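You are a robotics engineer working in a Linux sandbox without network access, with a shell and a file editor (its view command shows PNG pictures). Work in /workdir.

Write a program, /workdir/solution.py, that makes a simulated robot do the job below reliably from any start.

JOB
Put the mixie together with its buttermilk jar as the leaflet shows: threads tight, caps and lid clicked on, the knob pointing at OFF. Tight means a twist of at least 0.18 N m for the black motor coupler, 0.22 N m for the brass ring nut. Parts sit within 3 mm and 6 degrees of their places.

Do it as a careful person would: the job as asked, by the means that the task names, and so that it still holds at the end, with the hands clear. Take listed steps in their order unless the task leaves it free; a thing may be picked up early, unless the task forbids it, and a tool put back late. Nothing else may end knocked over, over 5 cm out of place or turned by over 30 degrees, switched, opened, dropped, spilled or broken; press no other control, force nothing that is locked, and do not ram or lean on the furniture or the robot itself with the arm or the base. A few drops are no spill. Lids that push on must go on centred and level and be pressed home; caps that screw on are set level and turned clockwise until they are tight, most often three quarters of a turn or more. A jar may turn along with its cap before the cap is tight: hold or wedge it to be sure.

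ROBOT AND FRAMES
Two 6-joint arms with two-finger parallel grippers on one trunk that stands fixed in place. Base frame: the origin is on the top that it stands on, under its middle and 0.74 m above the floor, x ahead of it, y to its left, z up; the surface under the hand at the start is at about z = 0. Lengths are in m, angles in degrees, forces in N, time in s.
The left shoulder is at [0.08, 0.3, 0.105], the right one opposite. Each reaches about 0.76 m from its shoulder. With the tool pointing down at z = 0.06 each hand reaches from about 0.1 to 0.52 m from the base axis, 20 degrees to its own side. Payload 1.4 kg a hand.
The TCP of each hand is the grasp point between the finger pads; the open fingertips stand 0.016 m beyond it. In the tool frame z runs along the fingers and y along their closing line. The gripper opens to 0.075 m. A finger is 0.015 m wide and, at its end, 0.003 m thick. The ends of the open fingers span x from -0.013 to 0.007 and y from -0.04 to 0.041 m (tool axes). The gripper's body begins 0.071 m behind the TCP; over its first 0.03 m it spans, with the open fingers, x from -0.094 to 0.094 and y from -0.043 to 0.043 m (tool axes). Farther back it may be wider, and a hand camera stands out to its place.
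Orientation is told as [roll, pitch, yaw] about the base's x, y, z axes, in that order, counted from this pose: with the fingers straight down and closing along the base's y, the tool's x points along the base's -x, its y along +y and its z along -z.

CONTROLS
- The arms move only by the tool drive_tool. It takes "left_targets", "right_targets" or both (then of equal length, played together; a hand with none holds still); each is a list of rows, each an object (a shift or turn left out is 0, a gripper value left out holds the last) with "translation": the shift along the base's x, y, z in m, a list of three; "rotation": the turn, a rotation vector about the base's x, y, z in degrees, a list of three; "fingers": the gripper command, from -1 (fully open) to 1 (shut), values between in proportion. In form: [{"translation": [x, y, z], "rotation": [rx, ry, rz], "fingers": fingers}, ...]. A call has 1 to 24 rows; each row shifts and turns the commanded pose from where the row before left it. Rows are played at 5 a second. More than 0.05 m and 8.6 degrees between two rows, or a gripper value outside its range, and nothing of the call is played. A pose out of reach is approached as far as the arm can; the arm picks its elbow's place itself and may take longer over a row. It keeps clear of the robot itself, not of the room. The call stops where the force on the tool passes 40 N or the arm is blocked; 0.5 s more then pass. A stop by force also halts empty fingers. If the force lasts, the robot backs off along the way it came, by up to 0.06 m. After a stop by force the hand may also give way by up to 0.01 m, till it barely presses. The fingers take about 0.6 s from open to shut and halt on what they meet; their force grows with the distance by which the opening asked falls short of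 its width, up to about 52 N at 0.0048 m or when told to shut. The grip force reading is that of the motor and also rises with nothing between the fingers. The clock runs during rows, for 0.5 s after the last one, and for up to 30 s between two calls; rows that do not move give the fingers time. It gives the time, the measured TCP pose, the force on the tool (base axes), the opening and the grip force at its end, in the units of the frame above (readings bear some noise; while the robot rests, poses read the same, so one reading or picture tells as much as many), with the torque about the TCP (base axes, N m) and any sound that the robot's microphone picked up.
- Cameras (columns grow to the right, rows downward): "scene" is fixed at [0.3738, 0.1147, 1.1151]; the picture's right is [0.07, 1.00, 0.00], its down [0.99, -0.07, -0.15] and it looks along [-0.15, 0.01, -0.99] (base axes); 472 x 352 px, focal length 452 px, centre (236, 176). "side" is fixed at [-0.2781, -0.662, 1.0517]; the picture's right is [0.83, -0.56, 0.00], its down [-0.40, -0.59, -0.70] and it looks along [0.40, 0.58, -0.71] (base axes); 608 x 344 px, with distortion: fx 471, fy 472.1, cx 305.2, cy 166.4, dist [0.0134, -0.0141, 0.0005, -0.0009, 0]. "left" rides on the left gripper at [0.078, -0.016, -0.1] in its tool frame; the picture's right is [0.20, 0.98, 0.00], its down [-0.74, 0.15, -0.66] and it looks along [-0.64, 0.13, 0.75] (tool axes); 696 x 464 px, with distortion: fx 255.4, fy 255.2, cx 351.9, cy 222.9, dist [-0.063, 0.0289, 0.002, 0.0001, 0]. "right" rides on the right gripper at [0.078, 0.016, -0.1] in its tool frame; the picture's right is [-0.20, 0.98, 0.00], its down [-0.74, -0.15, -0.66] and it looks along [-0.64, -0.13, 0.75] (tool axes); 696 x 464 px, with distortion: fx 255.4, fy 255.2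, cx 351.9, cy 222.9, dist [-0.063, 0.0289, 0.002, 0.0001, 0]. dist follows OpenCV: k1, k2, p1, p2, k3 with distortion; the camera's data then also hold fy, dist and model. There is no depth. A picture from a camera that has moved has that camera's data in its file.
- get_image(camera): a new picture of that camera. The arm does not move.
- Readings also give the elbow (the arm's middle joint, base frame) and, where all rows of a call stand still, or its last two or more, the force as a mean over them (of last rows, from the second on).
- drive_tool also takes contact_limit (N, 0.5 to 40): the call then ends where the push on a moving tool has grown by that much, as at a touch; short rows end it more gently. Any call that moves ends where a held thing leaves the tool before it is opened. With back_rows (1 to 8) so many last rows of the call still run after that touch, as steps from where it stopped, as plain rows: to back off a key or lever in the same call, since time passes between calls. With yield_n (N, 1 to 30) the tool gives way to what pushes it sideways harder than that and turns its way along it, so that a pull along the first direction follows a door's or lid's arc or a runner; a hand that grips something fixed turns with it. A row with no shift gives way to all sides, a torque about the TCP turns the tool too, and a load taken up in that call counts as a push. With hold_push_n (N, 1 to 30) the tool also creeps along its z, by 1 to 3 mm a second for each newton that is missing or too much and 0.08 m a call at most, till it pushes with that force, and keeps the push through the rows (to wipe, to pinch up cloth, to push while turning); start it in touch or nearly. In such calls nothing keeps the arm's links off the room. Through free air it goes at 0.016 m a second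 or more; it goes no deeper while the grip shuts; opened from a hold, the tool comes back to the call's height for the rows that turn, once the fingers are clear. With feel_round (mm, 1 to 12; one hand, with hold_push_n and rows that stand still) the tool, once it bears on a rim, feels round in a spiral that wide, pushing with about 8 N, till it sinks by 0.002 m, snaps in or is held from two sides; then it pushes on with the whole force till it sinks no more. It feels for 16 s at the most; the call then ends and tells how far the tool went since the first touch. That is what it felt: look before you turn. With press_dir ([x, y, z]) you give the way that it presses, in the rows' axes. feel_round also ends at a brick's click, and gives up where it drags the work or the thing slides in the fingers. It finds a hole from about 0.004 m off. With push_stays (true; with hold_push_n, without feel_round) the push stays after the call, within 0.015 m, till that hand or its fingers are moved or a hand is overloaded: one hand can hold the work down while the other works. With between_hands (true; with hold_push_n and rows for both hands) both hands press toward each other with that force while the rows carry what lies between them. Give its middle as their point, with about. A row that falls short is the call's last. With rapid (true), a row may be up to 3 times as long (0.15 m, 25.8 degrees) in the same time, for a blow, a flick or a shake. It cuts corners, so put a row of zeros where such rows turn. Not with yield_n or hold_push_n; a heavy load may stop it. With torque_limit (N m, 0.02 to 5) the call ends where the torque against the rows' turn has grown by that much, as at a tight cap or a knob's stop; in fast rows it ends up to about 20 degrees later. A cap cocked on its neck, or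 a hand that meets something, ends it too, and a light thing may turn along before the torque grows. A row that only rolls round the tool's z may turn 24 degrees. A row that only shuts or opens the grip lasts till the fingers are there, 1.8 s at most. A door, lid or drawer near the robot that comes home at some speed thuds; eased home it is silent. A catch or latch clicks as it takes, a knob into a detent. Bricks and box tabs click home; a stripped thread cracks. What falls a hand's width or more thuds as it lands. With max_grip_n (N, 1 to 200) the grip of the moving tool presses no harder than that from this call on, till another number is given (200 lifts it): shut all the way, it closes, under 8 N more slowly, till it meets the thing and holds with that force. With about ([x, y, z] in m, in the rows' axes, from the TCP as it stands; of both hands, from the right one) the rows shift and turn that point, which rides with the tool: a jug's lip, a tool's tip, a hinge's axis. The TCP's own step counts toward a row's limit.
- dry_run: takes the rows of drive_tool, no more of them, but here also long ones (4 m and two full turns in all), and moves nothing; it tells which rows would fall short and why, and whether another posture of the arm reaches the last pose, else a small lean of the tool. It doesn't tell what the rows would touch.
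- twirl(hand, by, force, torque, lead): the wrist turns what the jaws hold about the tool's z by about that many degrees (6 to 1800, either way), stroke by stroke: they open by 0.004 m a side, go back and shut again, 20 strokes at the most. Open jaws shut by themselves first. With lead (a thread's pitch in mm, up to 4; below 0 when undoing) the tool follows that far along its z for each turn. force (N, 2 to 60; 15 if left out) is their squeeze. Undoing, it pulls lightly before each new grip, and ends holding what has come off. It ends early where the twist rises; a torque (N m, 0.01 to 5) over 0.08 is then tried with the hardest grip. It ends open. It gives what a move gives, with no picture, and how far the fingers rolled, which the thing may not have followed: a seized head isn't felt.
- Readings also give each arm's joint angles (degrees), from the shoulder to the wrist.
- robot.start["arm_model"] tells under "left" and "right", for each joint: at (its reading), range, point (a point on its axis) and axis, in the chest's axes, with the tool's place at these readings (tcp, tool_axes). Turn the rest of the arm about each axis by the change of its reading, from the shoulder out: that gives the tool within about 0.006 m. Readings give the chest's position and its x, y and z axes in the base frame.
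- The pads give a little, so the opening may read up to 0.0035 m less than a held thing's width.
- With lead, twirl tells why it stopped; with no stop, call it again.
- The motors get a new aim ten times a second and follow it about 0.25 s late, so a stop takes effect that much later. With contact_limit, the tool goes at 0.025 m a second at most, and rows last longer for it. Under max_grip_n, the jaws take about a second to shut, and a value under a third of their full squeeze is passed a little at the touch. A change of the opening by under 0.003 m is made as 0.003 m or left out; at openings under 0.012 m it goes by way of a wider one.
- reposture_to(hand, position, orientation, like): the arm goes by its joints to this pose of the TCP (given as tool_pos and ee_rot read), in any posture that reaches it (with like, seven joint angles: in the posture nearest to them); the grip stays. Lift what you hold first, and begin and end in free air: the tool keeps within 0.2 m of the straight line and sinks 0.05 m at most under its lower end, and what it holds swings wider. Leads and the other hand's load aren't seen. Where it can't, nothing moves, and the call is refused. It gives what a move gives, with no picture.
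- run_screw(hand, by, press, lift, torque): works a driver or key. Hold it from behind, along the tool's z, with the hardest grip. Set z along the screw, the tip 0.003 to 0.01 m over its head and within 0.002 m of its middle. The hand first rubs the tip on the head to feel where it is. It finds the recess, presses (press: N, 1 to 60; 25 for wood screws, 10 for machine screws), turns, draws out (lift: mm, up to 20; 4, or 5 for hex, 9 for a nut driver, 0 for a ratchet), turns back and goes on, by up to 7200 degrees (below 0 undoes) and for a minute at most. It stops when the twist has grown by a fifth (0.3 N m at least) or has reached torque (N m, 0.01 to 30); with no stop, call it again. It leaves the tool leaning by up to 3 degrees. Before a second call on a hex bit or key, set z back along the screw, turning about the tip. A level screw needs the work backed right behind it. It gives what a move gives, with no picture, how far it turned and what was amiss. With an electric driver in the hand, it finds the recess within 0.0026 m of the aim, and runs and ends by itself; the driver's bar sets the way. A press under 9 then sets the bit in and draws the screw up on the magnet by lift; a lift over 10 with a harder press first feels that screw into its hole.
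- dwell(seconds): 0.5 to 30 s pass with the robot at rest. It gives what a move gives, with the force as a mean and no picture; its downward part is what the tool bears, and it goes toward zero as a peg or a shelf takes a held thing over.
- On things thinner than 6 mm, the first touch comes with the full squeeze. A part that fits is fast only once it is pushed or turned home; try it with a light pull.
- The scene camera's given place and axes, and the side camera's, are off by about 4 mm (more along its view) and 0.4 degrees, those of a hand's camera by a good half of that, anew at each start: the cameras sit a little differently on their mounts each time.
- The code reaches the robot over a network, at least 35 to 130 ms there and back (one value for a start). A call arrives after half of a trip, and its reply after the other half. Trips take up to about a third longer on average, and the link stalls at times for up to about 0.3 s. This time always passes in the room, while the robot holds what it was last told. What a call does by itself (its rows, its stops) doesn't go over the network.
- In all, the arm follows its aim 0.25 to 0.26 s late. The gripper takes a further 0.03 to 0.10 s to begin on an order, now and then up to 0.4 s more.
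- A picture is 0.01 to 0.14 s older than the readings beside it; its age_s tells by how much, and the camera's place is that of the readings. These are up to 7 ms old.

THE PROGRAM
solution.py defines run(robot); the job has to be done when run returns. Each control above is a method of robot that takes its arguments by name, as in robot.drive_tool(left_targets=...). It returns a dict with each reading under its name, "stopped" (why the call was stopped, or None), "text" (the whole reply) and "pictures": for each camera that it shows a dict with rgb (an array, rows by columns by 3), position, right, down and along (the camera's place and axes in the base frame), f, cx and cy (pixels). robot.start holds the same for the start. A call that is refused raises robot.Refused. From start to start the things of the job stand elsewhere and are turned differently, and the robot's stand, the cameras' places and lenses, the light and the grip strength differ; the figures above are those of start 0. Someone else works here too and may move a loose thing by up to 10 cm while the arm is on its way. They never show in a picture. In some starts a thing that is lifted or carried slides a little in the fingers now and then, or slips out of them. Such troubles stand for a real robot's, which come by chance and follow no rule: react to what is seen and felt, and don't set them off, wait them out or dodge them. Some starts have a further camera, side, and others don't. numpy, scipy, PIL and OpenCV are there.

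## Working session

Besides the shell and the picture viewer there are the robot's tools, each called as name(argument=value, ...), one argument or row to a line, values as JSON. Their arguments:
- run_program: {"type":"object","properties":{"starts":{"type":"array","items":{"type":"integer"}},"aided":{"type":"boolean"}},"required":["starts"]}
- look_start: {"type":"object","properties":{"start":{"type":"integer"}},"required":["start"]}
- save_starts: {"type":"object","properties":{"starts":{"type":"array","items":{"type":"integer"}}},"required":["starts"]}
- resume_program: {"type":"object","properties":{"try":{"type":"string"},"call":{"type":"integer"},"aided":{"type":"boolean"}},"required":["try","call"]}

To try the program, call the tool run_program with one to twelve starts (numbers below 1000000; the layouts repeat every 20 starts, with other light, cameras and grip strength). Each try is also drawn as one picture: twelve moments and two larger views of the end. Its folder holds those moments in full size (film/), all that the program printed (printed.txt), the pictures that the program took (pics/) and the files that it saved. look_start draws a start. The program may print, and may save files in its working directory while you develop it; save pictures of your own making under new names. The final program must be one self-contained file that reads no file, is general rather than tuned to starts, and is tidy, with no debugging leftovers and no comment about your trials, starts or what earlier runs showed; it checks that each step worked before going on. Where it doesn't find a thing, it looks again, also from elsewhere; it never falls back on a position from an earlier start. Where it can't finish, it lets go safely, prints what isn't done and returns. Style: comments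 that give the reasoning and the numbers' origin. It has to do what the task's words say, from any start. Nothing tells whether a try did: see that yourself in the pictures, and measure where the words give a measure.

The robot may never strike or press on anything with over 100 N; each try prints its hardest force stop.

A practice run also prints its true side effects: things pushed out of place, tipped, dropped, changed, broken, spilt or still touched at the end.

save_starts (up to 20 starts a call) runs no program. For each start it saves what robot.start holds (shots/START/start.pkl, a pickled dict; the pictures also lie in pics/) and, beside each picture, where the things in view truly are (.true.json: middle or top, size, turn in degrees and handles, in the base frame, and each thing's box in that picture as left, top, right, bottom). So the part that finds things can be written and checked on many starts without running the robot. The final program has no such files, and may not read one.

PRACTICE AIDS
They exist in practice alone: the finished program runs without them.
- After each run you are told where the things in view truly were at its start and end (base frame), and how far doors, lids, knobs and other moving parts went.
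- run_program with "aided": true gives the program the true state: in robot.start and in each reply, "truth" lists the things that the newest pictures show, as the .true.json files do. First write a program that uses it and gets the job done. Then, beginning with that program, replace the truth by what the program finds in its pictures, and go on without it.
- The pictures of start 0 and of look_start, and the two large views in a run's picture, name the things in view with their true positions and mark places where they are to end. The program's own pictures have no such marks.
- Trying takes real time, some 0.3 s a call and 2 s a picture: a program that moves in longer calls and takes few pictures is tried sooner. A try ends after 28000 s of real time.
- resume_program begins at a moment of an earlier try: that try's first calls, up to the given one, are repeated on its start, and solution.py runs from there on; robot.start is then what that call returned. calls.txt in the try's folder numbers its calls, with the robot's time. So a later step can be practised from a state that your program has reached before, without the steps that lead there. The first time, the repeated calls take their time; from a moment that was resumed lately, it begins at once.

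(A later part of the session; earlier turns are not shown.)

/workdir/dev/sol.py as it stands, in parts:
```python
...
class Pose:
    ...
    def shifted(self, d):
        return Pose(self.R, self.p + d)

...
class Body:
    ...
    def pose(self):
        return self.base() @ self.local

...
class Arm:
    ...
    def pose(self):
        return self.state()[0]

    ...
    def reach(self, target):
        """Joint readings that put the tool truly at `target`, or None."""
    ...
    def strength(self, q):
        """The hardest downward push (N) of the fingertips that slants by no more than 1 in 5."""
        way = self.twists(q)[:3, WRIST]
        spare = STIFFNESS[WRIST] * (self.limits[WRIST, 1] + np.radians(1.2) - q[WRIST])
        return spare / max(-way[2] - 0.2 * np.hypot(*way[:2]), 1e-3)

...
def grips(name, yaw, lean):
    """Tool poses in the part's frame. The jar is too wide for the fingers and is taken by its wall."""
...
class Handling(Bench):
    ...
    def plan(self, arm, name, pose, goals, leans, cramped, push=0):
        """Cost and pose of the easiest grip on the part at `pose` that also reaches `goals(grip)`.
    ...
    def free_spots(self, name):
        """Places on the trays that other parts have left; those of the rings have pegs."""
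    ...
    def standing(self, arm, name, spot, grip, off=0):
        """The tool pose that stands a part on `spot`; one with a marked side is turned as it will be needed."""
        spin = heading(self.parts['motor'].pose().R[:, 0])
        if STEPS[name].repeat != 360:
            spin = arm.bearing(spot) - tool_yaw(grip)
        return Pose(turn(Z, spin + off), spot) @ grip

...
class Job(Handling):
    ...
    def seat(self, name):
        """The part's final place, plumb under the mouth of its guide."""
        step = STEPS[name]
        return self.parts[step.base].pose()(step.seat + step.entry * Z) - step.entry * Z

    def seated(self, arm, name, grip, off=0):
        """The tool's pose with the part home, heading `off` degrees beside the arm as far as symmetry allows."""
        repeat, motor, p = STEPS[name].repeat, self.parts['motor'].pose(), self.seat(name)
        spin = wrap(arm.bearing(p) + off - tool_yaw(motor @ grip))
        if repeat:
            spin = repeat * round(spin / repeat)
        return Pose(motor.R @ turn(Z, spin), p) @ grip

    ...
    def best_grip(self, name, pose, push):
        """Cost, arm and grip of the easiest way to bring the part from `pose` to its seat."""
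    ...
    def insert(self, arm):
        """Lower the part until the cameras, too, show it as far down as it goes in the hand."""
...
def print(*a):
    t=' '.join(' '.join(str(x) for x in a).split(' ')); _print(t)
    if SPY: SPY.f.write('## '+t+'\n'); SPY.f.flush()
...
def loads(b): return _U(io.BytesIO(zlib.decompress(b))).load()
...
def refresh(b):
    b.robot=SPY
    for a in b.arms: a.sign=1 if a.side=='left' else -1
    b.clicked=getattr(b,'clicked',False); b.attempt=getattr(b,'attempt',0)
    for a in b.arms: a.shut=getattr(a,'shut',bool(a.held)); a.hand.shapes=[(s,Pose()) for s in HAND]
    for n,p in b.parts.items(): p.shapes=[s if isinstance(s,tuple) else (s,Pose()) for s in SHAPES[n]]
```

resume_program(
  try="020_start6",
  call=460,
  aided=true,
)

```text
start 6: the program ran to its end; ended at 858 s after 33 calls; force stops 0; side effects: mx ring is still touched; picture: runs/023_start6/film.png
truly, at the start (base frame, m): mixie motor middle [0.322, 0.113, 0.059], turned -90.0 degrees; grey drip shield middle [0.236, -0.061, 0.008], turned -90.0 degrees; jar spindle middle [0.237, -0.221, 0.042], turned -90.0 degrees; black jar foot middle [0.23, 0.46, 0.037], turned -91.0 degrees; red seal middle [0.21, 0.285, 0.015], turned -91.0 degrees; steel mixie jar middle [0.397, 0.426, 0.038], turned -91.0 degrees; orange spacer middle [0.3, 0.283, 0.016], turned -91.0 degrees; wavy whipper middle [0.326, -0.156, 0.01], turned -90.0 degrees; black motor coupler middle [0.236, -0.141, 0.014], turned -90.0 degrees; brass ring nut middle [0.326, -0.066, 0.01], turned -90.0 degrees; blue spindle cap middle [0.327, -0.246, 0.013], turned -90.0 degrees; white jar lid middle [0.436, -0.105, 0.018], turned -90.0 degrees; red lid stopper middle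 [0.442, -0.255, 0.015], turned -90.0 degrees; speed knob middle [0.395, 0.282, 0.013], turned -91.0 degrees; teal tray middle [0.321, 0.383, 0.011], turned -91.0 degrees; dark green tray middle [0.351, -0.166, 0.007], turned -90.0 degrees
truly, at the end (base frame, m): mixie motor middle [0.322, 0.113, 0.059], turned -90.0 degrees; jar spindle middle [0.352, 0.112, 0.157], turned -45.0 degrees; black jar foot middle [0.351, 0.111, 0.133], turned 148.0 degrees; steel mixie jar middle [0.352, 0.092, 0.182], turned -93.0 degrees; orange spacer middle [0.3, 0.283, 0.016], turned -91.0 degrees; wavy whipper middle [0.326, -0.156, 0.01], turned -90.0 degrees; brass ring nut middle [0.352, 0.113, 0.157], turned -77.0 degrees; blue spindle cap middle [0.327, -0.246, 0.013], turned -90.0 degrees; white jar lid middle [0.436, -0.105, 0.018], turned -90.0 degrees; red lid stopper middle [0.442, -0.255, 0.015], turned -90.0 degrees; speed knob middle [0.395, 0.282, 0.013], turned -91.0 degrees; dark green tray middle [0.351, -0.166, 0.007], turned -90.0 degrees; mixie leaflet middle [0.645, 0.097, 0.133], turned -92.0 degrees; teal tray middle [0.321, 0.383, 0.011], turned -91.0 degrees
start 23 [149, -151, -87, 76] [0.149, 0.217] 0.153 [-0.4 -1.6  6.3] [ 1.3 -1.3  0.6] -0.08
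clamp 24 [149, -151, -87, 76] [0.148, 0.217] 0.153 [-1.3 -0.5  6.3] [-1.   1.2  0.1] -0.03
turn 2 [148, -151, -93, 56] [0.148, 0.217] 0.153 [-0.8  1.   5.1] [ 1.9 -1.5  1.7] 0.05
turn -20 [148, -151, -93, 33] [0.148, 0.217] 0.153 [-0.6  1.6  5. ] [ 3.7 -3.3  6.2] 0.15
turn -43 [148, -151, -93, 11] [0.148, 0.217] 0.152 [-0.7  1.7  4.4] [-2.9  1.2  0. ] 0.1
turn -65 [148, -151, -93, -12] [0.148, 0.217] 0.152 [-1.3  0.7  4.1] [-4.8  1.6 -0.5] 0.13
turn -88 [148, -151, -93, -34] [0.148, 0.216] 0.152 [0.1 2.  4.2] [-2.8  0.8 -1.2] 0.05
open -88 [148, -151, -93, -34] [0.148, 0.216] 0.152 [0.7 1.6 3.1] [ 0.4 -0.5  0.8] 0.02
back -48 [148, -151, -93, -34] [0.148, 0.216] 0.152 [-1.9 -0.4  4.5] [ 4.5 -1.9  1.7] -0.06
back -8 [148, -151, -93, -34] [0.148, 0.216] 0.152 [0.  0.2 6.8] [ 3.2 -2.7  4. ] -0.05
back 24 [148, -151, -93, -34] [0.148, 0.216] 0.152 [ 0.1 -0.   6.6] [-2.3  1.4 -2.8] -0.06
clamp 24 [149, -151, -93, -33] [0.148, 0.216] 0.152 [0.2 0.4 6.4] [-0.8  0.6  0.4] 0.01
turn 9 [149, -151, -93, -47] [0.148, 0.216] 0.152 [0.2 0.7 6. ] [-1.5 -0.9  2.5] 0.08
turn -5 [149, -151, -93, -62] [0.148, 0.216] 0.152 [0.3 0.4 6.1] [ 1.7 -1.4  4. ] 0.07
turn -20 [148, -151, -94, -73] [0.148, 0.216] 0.152 [0.1 1.4 5.5] [ 4.4 -4.3  7.1] 0.24
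turn -33 [148, -151, -93, -77] [0.148, 0.216] 0.152 [-1.5  1.7  5.6] [ 0.7 -0.9  0.3] 0.04
real 78 cpu 2
```

```bash
cd /workdir && n=$(grep -n '^## coupler' runs/020_start17/calls.log | head -1 | cut -d: -f1); head -$n runs/020_start17/calls.log | grep 'stroke\|tighten\|HOME' | sed -E 's/^#  //; s/ +/ /g; s/\[ /[/; s/stroke/S/; s/tighten/t/' | tr '\n' ';' | cut -c1-1500; echo; grep 'HOME? coupler' -B1 runs/020_start17/calls.log | grep -v '^--' | sed -E 's/^#  //; s/ +/ /g' | cut -c1-220 | head -4; dev/lg 020_start17 85 200 | grep ' look' | sed -E 's/^#  //; s/ +/ /g; s/\| coupler \[[^]]*\]//' | cut -c1-200 | awk 'NR<8||NR%4==0'
```

```text
HOME? shield [0.6 -0.6 -0.2] 0.4 0;S 1 [0.2 0.2 0.4] False;S 1 [-0.6 1.4 0. ] False;S 1 [-1.3 0.2 0.7] False;S 1 [-0.3 1.6 0.8] False;S 1 [0. 2. 0.7] False;S 0 [0.1 1.8 1. ] False;S 1 [-0.6 -0.6 0.9] False;S 1 [1.3 2.9 1.1] False;S 1 [-0.8 -0.2 0.9] False;S 1 [1.3 3.8 1.1] False;S 1 [0.1 1.2 1.3] False;S 1 [0.3 -0.4 0.4] False;S 1 [1.2 0.4 1.1] False;S 50 [-1. 2.1 -0.4] True;t [1.5 -0.3 1.2] 1.7;t [-0.5 -1.7 2.8] 3.0;t [-2.3 2.2 3.7] 3.4;t [-1.3 0.2 4.9] 3.8;S 109 [3.2 0.5 -0.3] True;t [-0.5 0.7 1.4] 1.6;t [-1.4 0.8 3.4] 3.0;t [-2.6 -0.2 4.1] 3.6;t [4.5 1.1 5. ] 3.8;HOME? coupler [0.6 -0.1 3.9] 0.2 0;

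relook 219 0.2s | coupler [333.3 105.2 111.9] tilt[-0.3 0. ] yaw 49.4 rel [ 0.6 -0. 111.9] TRUE [335. 104. 108.] top 127 tilt 0 yaw 34.0
HOME? coupler [ 0.6 -0.1 3.9] 0.2 0
relook 256 0.2s | coupler [333.2 105.2 111.7] tilt[-0.7 0.5] yaw 49.4 rel [ 0.6 -0. 111.8] TRUE [335. 104. 108.] top 127 tilt 0 yaw 32.0
HOME? coupler [ 0.6 -0.1 3.8] 0.7 0
look 86 0.1s  tilt[0.3 0.1] yaw 49.7 rel [ 0.2 -0. 140.4] TRUE [335. 104. 140.] top 159 tilt 0 yaw 47.0
look 90 0.6s coup:0.77 knob:0.95 spin:0.82 lid:0.70 moto:0.77 nut:0.82 shie:0.69  tilt[0.2 0. ] yaw 49.5 rel [ 0.3 0.4 140.3] TRUE [335. 104. 140.] top 159 tilt 0 yaw 47.0
look 93 0.5s coup:0.79 knob:0.95 spin:0.79 lid:0.66 moto:0.74 nut:0.83 shie:0.84 stop:0.59  tilt[ 0.5 -0.2] yaw 49.6 rel [ -1. 1. 122.7] TRUE [334. 105. 122.] top 141 tilt 1 yaw 47.0
look 100 0.5s coup:0.78 knob:0.95 spin:0.82 lid:0.69 moto:0.72 nut:0.84 shie:0.79 stop:0.66  tilt[-0.2 0. ] yaw 49.6 rel [ -0.4 0.9 122.9] TRUE [334. 105. 123.] top 142 tilt 0 yaw 47.0
look 106 0.5s coup:0.75 knob:0.91 spin:0.87 lid:0.69 moto:0.73 nut:0.84 shie:0.75 stop:0.61  tilt[ 0. -0.1] yaw 49.5 rel [ 0.2 0.2 121. ] TRUE [335. 104. 120.] top 140 tilt 0 yaw 47.0
look 115 0.5s coup:0.78 knob:0.94 spin:0.89 lid:0.75 moto:0.71 nut:0.83 shie:0.77 stop:0.71  tilt[-0.2 0.1] yaw 49.4 rel [ 0.6 0. 112.1] TRUE [335. 104. 112.] top 131 tilt 0 yaw 47.0
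look 121 0.4s coup:0.59 knob:0.90 spac:0.90 seal:0.48 lid:0.53 moto:0.62 shie:0.87  tilt[-0.3 0. ] yaw 49.4 rel [ 0.6 -0. 111.9] TRUE [335. 104. 112.] top 131 tilt 0 yaw -8.0
look 127 0.2s  tilt[-0.3 0. ] yaw 49.4 rel [ 0.6 -0. 111.9] TRUE [335. 104. 112.] top 131 tilt 0 yaw -119.0
look 153 0.2s  tilt[-0.3 0. ] yaw 49.4 rel [ 0.6 -0. 111.9] TRUE [335. 104. 110.] top 129 tilt 0 yaw 157.0
look 177 0.2s  tilt[-0.3 0. ] yaw 49.4 rel [ 0.6 -0. 111.9] TRUE [335. 104. 109.] top 128 tilt 0 yaw 75.0
```

```bash
cd /workdir && for d in runs/020_*; do echo -n "${d#runs/020_start}:$(grep -c '^#  look [0-9]* [0-9.]*s |' $d/calls.log) "; done; echo; dev/at 020_start6 '^## whipper' 24 0 200 | grep 'look\|##'; dev/at 020_start28 '^## seal' 44 0 200 | grep -v '^[0-9]' ; dev/at 020_start28 '^## seal' 14 0 200 2
```

```text
10:12 12:115 13:0 14:0 15:11 16:0 17:82 18:0 25:0 28:41 6:69 7:1 
look 534 | whipper [323.8 -152.1 4.1] tilt[0.2 -0.1] yaw -0.2 TRUE [273 -211 4] top 16 tilt 0 yaw 0.0
look 536 | whipper [323.8 -152.1 4.1] tilt[0.2 -0.1] yaw -0.2 TRUE [273 -211 4] top 16 tilt 0 yaw 0.0
look 541 | whipper [323.8 -152.1 4.1] tilt[0.2 -0.1] yaw -0.2 TRUE [273 -211 4] top 16 tilt 0 yaw 0.0
## whipper: the fingers do not close on the whipper
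settle [-0.5 0 -0.7] [-0.1 0 -0.1]
settle [-0.1 -0.4 2.5] [-0.1 -0.1 -0.2]
settle [-0.2 -0.2 -0.3] [0.1 0 -0.1]
look 328 seal:0.95 knob:0.87 foot:0.81 lid:0.90 nut:0.84 moto:0.79 whip:0.84 spin:0.90 fing:0.93 | seal [324.7 0.5 170.1] tilt[0.4 0.2] yaw -11.6 rel [-0.3 0.4 170.1] TRUE [316 1 171] top 176 tilt 0 y
miss [0.2 -0.1 25.7]
CHECKPOINT seal over 328 t 558.9 real 872
lower [0 0.2 18.5] 0 2
lower [-0.3 -0.1 18.7] 0 -1
lower [0.5 -1.5 17.6] 4 5
lower [0.8 -1.2 16] 8 8
lower [0.8 -1 11.9] 12 12
lower [0.4 -1 7.5] 12 11
lower [0.4 -1 1.5] 12 10
lower [0.5 -1 -2.8] 12 12
look 341 seal:0.78 knob:0.90 foot:0.80 lid:0.97 nut:0.89 moto:0.71 whip:0.83 spin:0.85 fing:0.86 | seal [325 -0.5 142.7] tilt[0.2 0.6] yaw -11.9 rel [0.1 -0.3 142.7] TRUE [316 0 143] top 149 tilt 1 ya
JUMP seal 1
CHECKPOINT seal down 341 t 581.2 real 931
look 345 seal:0.95 foot:0.84 lid:0.83 nut:0.81 moto:0.73 whip:0.83 spin:0.85 fing:0.87 | seal [325.1 -1.1 141.9] tilt[-1 1.5] yaw -11.9 rel [0.3 -1 141.9] TRUE [316 0 143] top 149 tilt 1 yaw -3.0
HOME? seal [0.4 -0.6 -2.5] 2.1 0
## seal: the seal is not home
354 r n6 [0 0.1 -8] [0 -0 0] -> [317.7 -5.6 162.8] [-2.0 -14.5 49.3] F[1.9 2.8 5.3] T[-0.01 0.2 0.04] g61.6/0.2
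settle [0.6 0.6 -0.1] [0.3 -0.3 -0.2]
look 355 | seal [325.1 -1.1 141.9] tilt[-1 1.5] yaw -11.9 rel [0.3 -1 141.9] TRUE [316 0 143] top 149 tilt 1 yaw -3.0
356 r n6 [0.2 0.2 -4] [0.1 -0.1 -0.1] -> [317.6 -4.7 162.8] [-2.0 -15.2 49.3] F[1.2 2.0 4.6] T[0.02 0.15 0.02] g61.6/0.0
settle [0.7 -0.4 -4.1] [-0.3 0.2 -0.2]
357 r n6 [1.5 -1 -4] [-0.3 0.2 -0.3] -> [318.5 -5.8 162.4] [-2.0 -15.8 49.2] F[1.0 1.0 5.6] T[-0.06 0.15 0.01] g61.6/0.0
settle [0.2 0.2 -3.8] [-0.7 0.6 -0.2]
358 r n6 [0.4 0.5 -2.8] [-0.5 0.5 -0.2] -> [318.5 -5.5 162.2] [-2.0 -15.0 48.9] F[1.3 2.4 7.4] T[0.05 0.18 0.0] g61.6/0.0
settle [0.4 0.3 -3.7] [-0.1 0.1 0.1]
359 r n6 [0.2 0.1 -3.5] [-0.2 0.1 0.1] -> [318.4 -5.5 162] [-1.9 -15.3 49.0] F[-1.4 -1.4 5.1] T[0.14 0.11 0.01] g61.6/0.1
settle [0.2 0 -3.4] [-0.4 0.2 -0]
360 r n6 [0.2 0.2 -2.8] [-0.3 0.2 0] -> [318.3 -5.5 161.9] [-1.9 -15.5 49.0] F[0.2 0.6 7.4] T[0.04 0.2 0.02] g61.6/0.0
settle [0.3 0 -3.3] [-0.5 0.4 -0]
## seal: something is in the right hand's way
```

```bash
cd /workdir && dev/at 020_start14 '^## stopper' 8 8 170 | grep -v settle; grep 'grip stopper' runs/020_start{14,10,7,15,16,18,25}/calls.log | sed 's/runs.020_//; s/.calls.log:#  grip stopper//' | tr '\n' ';'; echo; dev/at 020_start10 '^## stopper' 14 8 220 | grep -v settle; grep 'CHECKPOINT stopper' runs/020_start13/calls.log | head -1
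```

```text
look 747 stop:0.85 lid:0.57 fing:0.89 jar:0.80 foot:0.72 moto:0.79 | stopper [338.8 95.2 263.2] tilt[-2 -3.4] yaw 52.2 rel [-0.7 -0.6 263.4] TRUE [345 100 261] top 285 ti
748 r n5 [2.9 -0.1 -15.6] [-3 2.1 -0.3] -> [335.1 99.7 283.5] [4.5 -41.9 52.2] F[-2.8 -3.5 -3.6] T[0.01 -0.04 0.01] g30.3/45.2
look 750 stop:0.81 jar:0.61 lid:0.66 fing:0.88 foot:0.72 moto:0.79 | stopper [338.3 95.3 246.3] tilt[0.4 -0.2] yaw 52.4 rel [-1.1 -0.5 246.5] TRUE [345 100 246] top 267 t
## stopper: a pose is out of the right arm's reach
751 l n5 [-1.4 1.2 -3] [0.3 0.1 0.1] -> [309.6 183.3 277.6] [-43.8 -16.6 23.4] F[1.3 0.3 1.3] T[0.01 0.04 0.01] g75.1/0.0
752 r n5 [-1.7 0.2 2] [0.2 -0.3 0.2] -> [334.5 100.3 287] [4.5 -42.3 52.3] F[-0.2 -0.5 0.7] T[0.0 -0.06 0.0] g30.3/45.1
CHECKPOINT stopper 752 t 1357.5 real 2194
753 r n7 [-2.7 -1.9 37.4] [6.7 -4.8 0.1] -> [331.2 97.7 319.3] [4.9 -49.5 52.0] F[1.5 1.2 2.6] T[-0.04 0.03 0.02] g30.3/45.4
look 754 stop:0.87 lid:0.60 fing:0.92 | stopper [338.7 96.2 282.4] tilt[-4.1 -6.5] yaw 52.3 rel [-1 0.5 282.6] TRUE [344 100 279] top 305 tilt 8 yaw 46.0
755 l n24 [-64 341.1 -61.3] [35.6 21.7 43.7] -> [248 524 217.1] [2.0 -22.3 49.2] F[-1.0 -2.8 -3.2] T[0.08 -0.03 0.04] g75.1/0.1
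start14 right 4 38;start10 right 6 38;start7 right 7 8;start7 left -70 24;start15 right 8 8;start15 left -71 26;start16 right 5 8;start16 left -61 28;start18 right 6 36;start25 right -10 26;
lower [-2.5 -2 -4.8] 12 13
690 r n8 [-7.7 -12.6 -20.6] [-4.9 2.9 -0.2] -> [306.3 110.6 262.6] [0.6 -42.9 60.2] F[0.0 -0.3 16.3] T[0.05 0.19 0.02] g30.4/42.3
lower [-3.4 -2.4 -6.8] 16 16
691 r n8 [-8.4 -13.5 -18.7] [-4.9 2.9 -0.1] -> [305.4 110.4 259.8] [0.8 -42.7 60.1] F[0.3 0.0 20.6] T[0.07 0.23 0.01] g30.4/42.8
lower [-4.2 -2.8 -9.6] 20 21
692 r n5 [-0.4 -0.6 -3] [-0 0 -0] -> [307.2 109.8 257.5] [0.9 -42.7 59.9] F[-3.0 -3.1 17.0] T[0.2 0.12 -0.09] g30.4/42.3
lower [-3.4 -2.8 -11.9] 20 17
693 r n8 [-8.9 -14.6 -17] [-4.9 3 -0] -> [306.2 111.2 254.1] [1.1 -42.7 59.8] F[-0.2 0.3 23.9] T[0.09 0.16 0.0] g30.4/42.6
lower [-3.9 -1.7 -15.3] 24 24
694 r n5 [-0.7 -0.8 -3.7] [-0 -0 -0] -> [305.9 111 254] [1.1 -43.2 59.8] F[-0.9 0.2 24.7] T[0.02 0.17 -0.02] g30.4/42.8
lower [-4 -1.7 -15.5] 24 25
695 r n7 [-9 -14.8 -12.4] [-4.9 3 -0] -> [304.7 111.3 252.4] [1.3 -42.9 59.8] F[-1.4 -2.7 27.0] T[0.11 0.19 0.05] g30.4/42.7
lower [-5 -1.8 -16.7] 28 27
696 r n6 [-4.7 -7.9 -6.6] [-2.4 1.5 0] -> [311.9 118.7 274.2] [0.7 -48.0 59.7] F[1.6 1.2 7.6] T[0.0 -0.08 -0.01] g30.8/45.1 stops so far: 1 | stopped in row 6 (right hand): the arm was blocked (hand on something outside)
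## stopper: the right arm was stopped: stopped in row 6 (right hand): the arm was blocked (hand on something outside); the commanded pose is now the measured one
697 l n5 [-1 0.9 -0.5] [0.3 0.3 -0.1] -> [277.1 190.6 277.9] [-44.6 -12.6 29.3] F[0.4 1.0 -0.5] T[0.01 -0.02 0.02] g74.7/0.0 stops so far: 1
698 r n5 [-0.9 -1.9 -0.8] [-0.4 0.1 0] -> [308.6 111.8 268.9] [0.7 -46.1 59.6] F[1.4 -0.1 3.0] T[-0.09 0.02 -0.05] g30.6/43.4 stops so far: 1
699 r n6 [-2.4 -5 25.2] [-1.3 0.8 -0.1] -> [303.7 104.7 278.6] [1.0 -41.7 59.5] F[0.6 0.1 0.8] T[0.05 -0.05 -0.03] g30.8/45.1 stops so far: 1
700 r n3 [-4.9 -7.1 -20] [-3.7 2.4 0.1] -> [302.3 103 274.3] [1.2 -41.2 59.5] F[0.7 0.1 3.7] T[-0.02 -0.01 -0.05] g30.8/44.7 stops so far: 1
## stopper: the right hand is caught
701 l n5 [-0.3 0.4 -0.3] [0.2 0.2 0.1] -> [277.1 190.6 277.9] [-44.6 -12.6 29.3] F[0.4 0.1 -1.2] T[0.02 -0.04 0.03] g74.7/0.0 stops so far: 1
702 r n5 [-1.4 -1.7 -4.3] [-0.4 0.4 0.1] -> [302.3 102.7 274.1] [1.4 -41.6 59.4] F[1.1 0.8 6.5] T[-0.04 -0.03 -0.03] g30.8/44.8 stops so far: 1
703 r n5 [0 -0.2 19.5] [0.4 -0.1 0] -> [298.7 97.9 275] [1.7 -38.2 59.4] F[-1.3 -1.9 -2.7] T[0.09 -0.09 0.0] g30.8/45.0 stops so far: 1
#  CHECKPOINT stopper 724 t 1265.3 real 2208
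```

```bash
cd /workdir && grep 'heard' runs/020_start10/calls.log | awk '{printf "%s %s; ", $1, $0 ~ /snap/ ? "snap" : $NF}'; echo; dev/lg 020_start10 683 790 260 | grep -v 'relook\|settle\|^#  miss' | sed -E 's/^#  //; s/ +/ /g; s/ [0-9.]+s .*\| stopper \[[^]]*\]//; s/stopped in row.*//' | cut -c1-130 | tr '\n' ';' | cut -c1-3000; for d in runs/020_*; do echo -n "${d#runs/020_start}:$(grep -c 'heard' $d/calls.log) "; done
```

```text
603 snap; 647 snap; 803 snap; 
lower [0.2 0.4 4.1] 0 2;lower [ 0.6 -0.9 0.3] 0 4;lower [ 0.1 -0.9 -1.4] 4 5;lower [-0.6 -1.3 -3. ] 8 2;lower [-2.5 -2. -4.8] 12 13;lower [-3.4 -2.4 -6.8] 16 16;lower [-4.2 -2.8 -9.6] 20 21;lower [ -3.4 -2.8 -11.9] 20 17;lower [ -3.9 -1.7 -15.3] 24 24;lower [ -4. -1.7 -15.5] 24 25;lower [ -5. -1.8 -16.7] 28 27;## stopper: the right arm was stopped: ;## stopper: the right hand is caught;## stopper: the right hand is caught;## stopper: the right hand is caught;## stopper: the right hand is caught;## stopper: the right arm was stopped: ;CHECKPOINT stopper 719 t 1255.7 real 2380;look 721 tilt[3. 0.4] yaw 50.0 rel [-41.6 -38.9 286.5] TRUE [285. 62. 287.] top 308 tilt 1 yaw 53.0;look 724 tilt[-0.2 -1.5] yaw 49.4 rel [ -2.4 1.1 265.3] TRUE [318. 105. 264.] top 287 tilt 3 yaw 52.0;look 727 tilt[-0.4 -1.4] yaw 49.7 rel [ -2.7 0.9 265.4] TRUE [318. 105. 264.] top 287 tilt 3 yaw 52.0;look 730 tilt[1.3 1.1] yaw 49.5 rel [ -2.7 0.1 242.1] TRUE [319. 105. 242.] top 263 tilt 1 yaw 52.0;look 737 tilt[0.4 0.2] yaw 49.2 rel [ -0.4 1.1 242.7] TRUE [321. 106. 242.] top 264 tilt 1 yaw 52.0;look 743 tilt[0.5 0.1] yaw 49.2 rel [ -0.7 0.9 243. ] TRUE [321. 105. 242.] top 264 tilt 1 yaw 52.0;CHECKPOINT stopper over 743 t 1289.3 real 2423;lower [ 0.1 -0.2 4.6] 0 2;lower [ 0. -0. 4.] 0 4;lower [-0.4 -0. 0.6] 0 2;lower [-0.3 -1.2 -1.1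] 4 7;lower [-1.3 -1. -2.1] 8 8;lower [-2.2 -2.2 -4.2] 12 12;lower [-3.2 -2.6 -6.6] 16 16;lower [-3.7 -3. -9.1] 20 20;lower [ -3.5 -2.5 -14.9] 24 25;lower [ -3.4 -2.4 -15.5] 24 24;lower [ -4.1 -2.6 -16.7] 28 26;lower [ -4.6 -2.3 -17. ] 30 28;look 761 tilt[-0.1 -1.6] yaw 49.0 rel [ -0.9 0.9 230.6] TRUE [322. 104. 231.] top 253 tilt 3 yaw 51.0;JUMP stopper 1;CHECKPOINT stopper down 761 t 1325.8 real 2576;look 765 tilt[-0.1 -1. ] yaw 49.1 rel [ -0.9 1.2 231.2] TRUE [322. 104. 231.] top 252 tilt 0 yaw 51.0;HOME? stopper [0.1 0.1 0.3] 1.2 0;CHECKPOINT knob 765 t 1330.1 real 2584;grip knob left -12 36;look 767 0.1s knob:0.90 | knob [405.6 316.1 3.8] tilt[-0.1 -0.1] yaw -0.5 TRUE [414. 319. 4.] top 22 tilt 0 yaw 1.0;look 769 0.1s knob:0.86 | knob [405.5 316.1 3.8] tilt[-0.1 -0.1] yaw -0.3 TRUE [414. 319. 4.] top 22 tilt 0 yaw 1.0;look 771 0.1s knob:0.82 | knob [405.5 316.1 3.9] tilt[-0.1 -0.2] yaw -0.2 TRUE [414. 319. 4.] top 22 tilt 0 yaw 1.0;look 776 0.1s knob:0.78 | knob [403.1 316.1 32.7] tilt[0.8 0. ] yaw 0.2 TRUE [412. 318. 33.] top 52 tilt 1 yaw 1.0;look 782 0.2s knob:0.66 foot:0.55 moto:0.72 | knob [199.4 91.1 78.8] tilt[ 0.6 -0.1] yaw 5.5 rel [-113.9 0.6 77.7] TRUE [209. 92. ;look 786 0.2s knob:0.62 foot:0.50 moto:0.73 | knob [199.3 91.2 78.6] tilt[ 0.7 -0.1] yaw 5.5 rel [-113.9 0.7 77.5] TRUE [209. 92. ;look 789 0.1s knob:0.76 moto:0.64 | knob [199.6 91.2 61.3] tilt[ 0.6 -0.3] yaw 5.5 rel [-113.6 0.7 60.3] TRUE [209. 92. 60.] top 7;
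10:3 12:0 13:2 14:2 15:4 16:4 17:0 18:4 25:4 28:0 6:0 7:4 
```

```bash
cd /workdir; cat > /tmp/r.py <<'E'
import sys; sys.path.insert(0,'/workdir/dev')
from sol import *
b=loads(open('runs/020_start13/state_724.bin','rb').read())[0]; refresh(b)
name='stopper'; pose=b.parts[name].pose(); print(pose.p*1e3,b.seat(name)*1e3)
for arm in b.arms:
    print(arm.side,np.degrees(arm.errors[:6]))
    for lean in range(20,46,4):
        g=grips(name,0,lean)[0]; h=b.seated(arm,name,g).shifted(.012*Z); q=arm.reach(h)
        print(' ',lean,None if q is None else (np.degrees(q),round(arm.strength(q))))
for spot in b.free_spots(name):
    t=time.time(); c=b.best_grip(name,Pose(None,spot),0); print(spot*1e3,round(c[0],1),c[1].side,round(time.time()-t,1), b.plan(b.right,name,pose,lambda g:[b.standing(b.right,name,spot,g)],(8,36),True)[0])
E
python3 /tmp/r.py
```

```text
[460.3 105.2   3.9] [365.   89.8 230.4]
left [ 0.3  0.3 -0.4 -5.3 -1.   0.6]
  20 None
  24 None
  28 None
  32 (array([32.6, 10.1, 63. , 80.4, 89.9, -1.9]), 60)
  36 (array([32.6,  5.2, 70.4, 73.8, 89.8, -1.8]), 63)
  40 (array([32.5,  0.7, 77.3, 67.4, 89.7, -1.8]), 64)
  44 (array([32.4, -3.5, 83.7, 61.2, 89.5, -1.7]), 64)
right [-0.8 -0.2 -0.   2.2 -0.8 -2.4]
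  20 None
  24 None
  28 None
  32 None
  36 None
  40 (array([54.2, 29.5, 38.2, 69.1, 91.1,  3.7]), 35)
  44 (array([54.3, 22.1, 52.1, 58.6, 91.2,  3.7]), 47)
[241.1 -74.7   5. ] 14.9 left 2.0 inf
[ 229.7 -154.2    4.9] 14.9 left 2.1 inf
[ 218.4 -233.6    4.8] 14.9 left 2.1 inf
[247.3 479.2   4.1] 14.9 left 2.4 inf
[417.  480.    0.8] 14.9 left 2.3 inf
[329.8 -92.4   4.1] 15.2 left 2.3 inf
[ 316.9 -181.8    4. ] 14.9 left 2.2 inf
[ 304.  -271.3    3.9] 16.9 left 3.4 inf
[ 433.3 -147.9    3.2] 16.2 left 3.0 inf
```

```bash
cd /workdir && wc -l src/*.py dev/*.py && cat dev/build.sh dev/e7.py dev/harness.py
```

```text
   240 src/p1_geom.py
    94 src/p2_parts.py
   242 src/p3_belief.py
   120 src/p3b_find.py
   215 src/p4_arm.py
   342 src/p5_bench.py
   231 src/p6_handling.py
   310 src/p7_job.py
   135 dev/ba.py
    35 dev/c1.py
    24 dev/c2.py
    19 dev/cam.py
    25 dev/e1.py
    17 dev/e2.py
    13 dev/e3.py
    30 dev/e4.py
    11 dev/e5.py
    11 dev/e6.py
    11 dev/e7.py
    19 dev/e8.py
     6 dev/ed.py
    29 dev/gen1.py
    89 dev/harness.py
    12 dev/hd.py
    40 dev/hf.py
    14 dev/k1.py
    15 dev/k2.py
    14 dev/k3.py
    11 dev/k4.py
    34 dev/kin.py
    21 dev/lib0.py
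    41 dev/mf.py
     5 dev/mk.py
    19 dev/mv.py
    36 dev/ov.py
    21 dev/plan.py
    11 dev/plot.py
    16 dev/rg.py
    16 dev/rg2.py
    48 dev/sf.py
    15 dev/shapes0.py
  1883 dev/sol.py
    16 dev/t1.py
     9 dev/t2.py
    29 dev/t3.py
    32 dev/t4.py
    40 dev/t5.py
    24 dev/t6.py
    43 dev/t7.py
    25 dev/t8.py
    18 dev/tr.py
  4776 total
#!/bin/bash
# usage: build.sh exp.py [state.bin]
cd /workdir; LC_ALL=C; cat src/p*.py dev/harness.py > dev/sol.py
(cat dev/sol.py $1; if [ -n "$2" ]; then echo "STATE='$(base64 -w0 $2)'"; else echo "STATE=None"; fi) > solution.py
python3 -c "import solution"
def main(robot):
    b=begin(robot,Job)
    try:
        if not STATE:
            b.survey()
            for n in b.parts: dbg('SURVEY',show(b,n))
        for n in list(STEPS)[list(STEPS).index(getattr(b,'now','shield')):]:
            b.now=n; b.complete(n)
        print('DONE'); checkpoint(b,'end')
    except Failed as e: print('GAVE UP',e)
    b.retire()


# ======== DEV HARNESS
import pickle, time, zlib, base64, os, traceback, sys, io
np.set_printoptions(suppress=True, linewidth=200, precision=1)
FULL = {'mixie motor':'motor','grey drip shield':'shield','jar spindle':'spindle','black jar foot':'foot','red seal':'seal','steel mixie jar':'jar','orange spacer':'spacer','wavy whipper':'whipper','black motor coupler':'coupler','brass ring nut':'nut','blue spindle cap':'cap','white jar lid':'lid','red lid stopper':'stopper','speed knob':'knob'}
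def true_pose(t):
    n=FULL[t['name']]; R=turn(Z,t['yaw']+90)
    off={'motor':[.03,0,0],'foot':[-.0027,0,0],'jar':[0,.0213,0]}.get(n,[0,0,0])
    return Pose(R,np.r_[t['centre'][:2],t['foot_top_z'][0]]+R@off)
STD=('mean force','time','tool_pos','ee_rot','wrist_force','ft_torque','finger_gap','grip_force','joint angles','elbow','chest','joints allow')
class Spy:
    def __init__(s,r): s.r=r; s.start=r.start; s.Refused=r.Refused; s.n=0; s.saved=-1; s.truth={}; s.note(r.start); s.f=open('calls.log','w'); s.t=0
    def note(s,o):
        for t in o.get('truth') or []:
            if t['name'] in FULL: s.truth[FULL[t['name']]]=t
    def __getattr__(s,name):
        def f(**kw):
            o=getattr(s.r,name)(**kw); s.n+=1; s.note(o)
            if name=='get_image': s.last=o['pictures'][kw['camera']]; s.f.write(f"{s.n} image {kw['camera']}\n"); return o
            h=kw.get('hand') or ('right' if 'right_targets' in kw else 'left'); rows=kw.get(h+'_targets',[]); s.t=o.get('time',s.t)
            tr=sum((np.array(r.get('translation',[0,0,0])) for r in rows),np.zeros(3))*1e3; ro=sum((np.array(r.get('rotation',[0,0,0])) for r in rows),np.zeros(3))
            ex=' | '.join(l for l in o['text'].split('\n') if not any(k in l.split(':')[0] for k in STD))
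            s.line=f"{s.n} t{o.get('time')} {name[:5]} {h[0]} n{len(rows)} {tr} {ro} { {k:v for k,v in kw.items() if 'targets' not in k} or ''} {[round(r['fingers'],2) for r in rows if 'fingers' in r] or ''} -> {np.array(o.get(h+'_tool_pos',0))*1e3} {o.get(h+'_ee_rot')} F{o.get(h+'_wrist_force')} T{o.get(h+'_ft_torque')} g{o.get(h+'_finger_gap',0)*1e3:.1f}/{o.get(h+'_grip_force')} {ex}"
            s.line=' '.join(s.line.split()).replace('[ ','[').replace(' ]',']').replace(', ',' ')
            s.f.write(s.line+'\n'); s.f.flush()
            return o
        return f
_print=print
def print(*a):
    t=' '.join(' '.join(str(x) for x in a).split(' ')); _print(t)
    if SPY: SPY.f.write('## '+t+'\n'); SPY.f.flush()
def dbg(*a):
    if SPY: SPY.f.write('#  '+' '.join(' '.join(str(x) for x in a).split())+'\n'); SPY.f.flush()
    else: _print(*a)
SPY=None
class _P(pickle.Pickler):
    def persistent_id(s,o):
        if isinstance(o,type) and globals().get(o.__name__) is o and o.__module__==__name__: return o.__name__
        if isinstance(o,Spy): return 'SPY'
        if isinstance(o,Picture): return 'NONE'
NONE=None
class _U(pickle.Unpickler):
    def persistent_load(s,k): return globals()[k]
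def dumps(o):
    f=io.BytesIO(); _P(f).dump(o); return zlib.compress(f.getvalue(),1)
def loads(b): return _U(io.BytesIO(zlib.decompress(b))).load()
def tilt(p): return np.degrees(p.R[:2,2])
def show(b,n):
    p=b.parts[n].pose(); s=f'{n} {p.p*1e3} tilt{tilt(p)} yaw {heading(p.R[:,0]):.1f}'
    if 'motor' in b.parts and n!='motor' and p.p[2]>.035: s+=f" rel {(b.parts['motor'].pose().inv()@p).p*1e3}"
    t=SPY.truth.get(n) if SPY else None
    if t: s+=f" TRUE {true_pose(t).p*1e3} top {t['foot_top_z'][1]*1e3:.0f} tilt {t['tilt']} yaw {wrap(t['yaw']+90)}"
    return s
_snap=Bench.snap
def snap(s,arm):
    p=_snap(s,arm); d=dict(SPY.last); d['rgb']=cv2.imencode('.png',d['rgb'])[1].tobytes(); p.raw=(arm.side,d); return p
Bench.snap=snap
_fit=Belief.fit
def fit(s,pictures,bodies,solids,*a,**k):
    if not SPY or s is not BENCH.belief: return _fit(s,pictures,bodies,solids,*a,**k)
    new=SPY.saved!=SPY.n; SPY.saved=SPY.n; pre=new and dumps(BENCH); t=time.process_time()
    r=_fit(s,pictures,bodies,solids,*a,**k)
    with open('looks.pkl','ab') as f: new and pickle.dump(dict(n=SPY.n,pre=pre,pics=[p.raw for p in pictures],names=[b.name for b in bodies],truth=dict(SPY.truth)),f)
    dbg('look' if new else 'relook',SPY.n,f'{time.process_time()-t:.1f}s',' '.join(f'{n[:4]}:{v:.2f}' for n,v in r.items()),'|',show(BENCH,bodies[0].name) if bodies else '')
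    return r
Belief.fit=fit
def checkpoint(b,tag):
    open(f'state_{SPY.n}.bin','wb').write(dumps((b,SPY.truth,SPY.n))); dbg('CHECKPOINT',tag,SPY.n,'t',SPY.t,'real',round(time.time()-T0))
def begin(robot,cls):
    global SPY,BENCH,T0
    T0=time.time(); SPY=Spy(robot)
    if STATE:
        BENCH,tr,SPY.n=loads(base64.b64decode(STATE)); SPY.truth={**tr,**SPY.truth}; BENCH.__class__=cls; refresh(BENCH); BENCH.pictures=[]; BENCH.agreement={}
    else: BENCH=cls(SPY)
    return BENCH
def _add(b,n,pose,sd): b.parts[n]=Body(b.belief,n,SHAPES[n],None,pose,sd)
Bench.add=_add
_run=run
def run(robot):
    try: main(robot)
    except Exception as e: dbg(' < '.join(f'{f.name}:{f.lineno}' for f in traceback.extract_tb(e.__traceback__)[::-1])); print('EXC',repr(e))
    print('real',round(time.time()-T0),'cpu',round(time.process_time()))
def refresh(b):
    b.robot=SPY
    for a in b.arms: a.sign=1 if a.side=='left' else -1
    b.clicked=getattr(b,'clicked',False); b.attempt=getattr(b,'attempt',0)
    for a in b.arms: a.shut=getattr(a,'shut',bool(a.held)); a.hand.shapes=[(s,Pose()) for s in HAND]
    for n,p in b.parts.items(): p.shapes=[s if isinstance(s,tuple) else (s,Pose()) for s in SHAPES[n]]
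```

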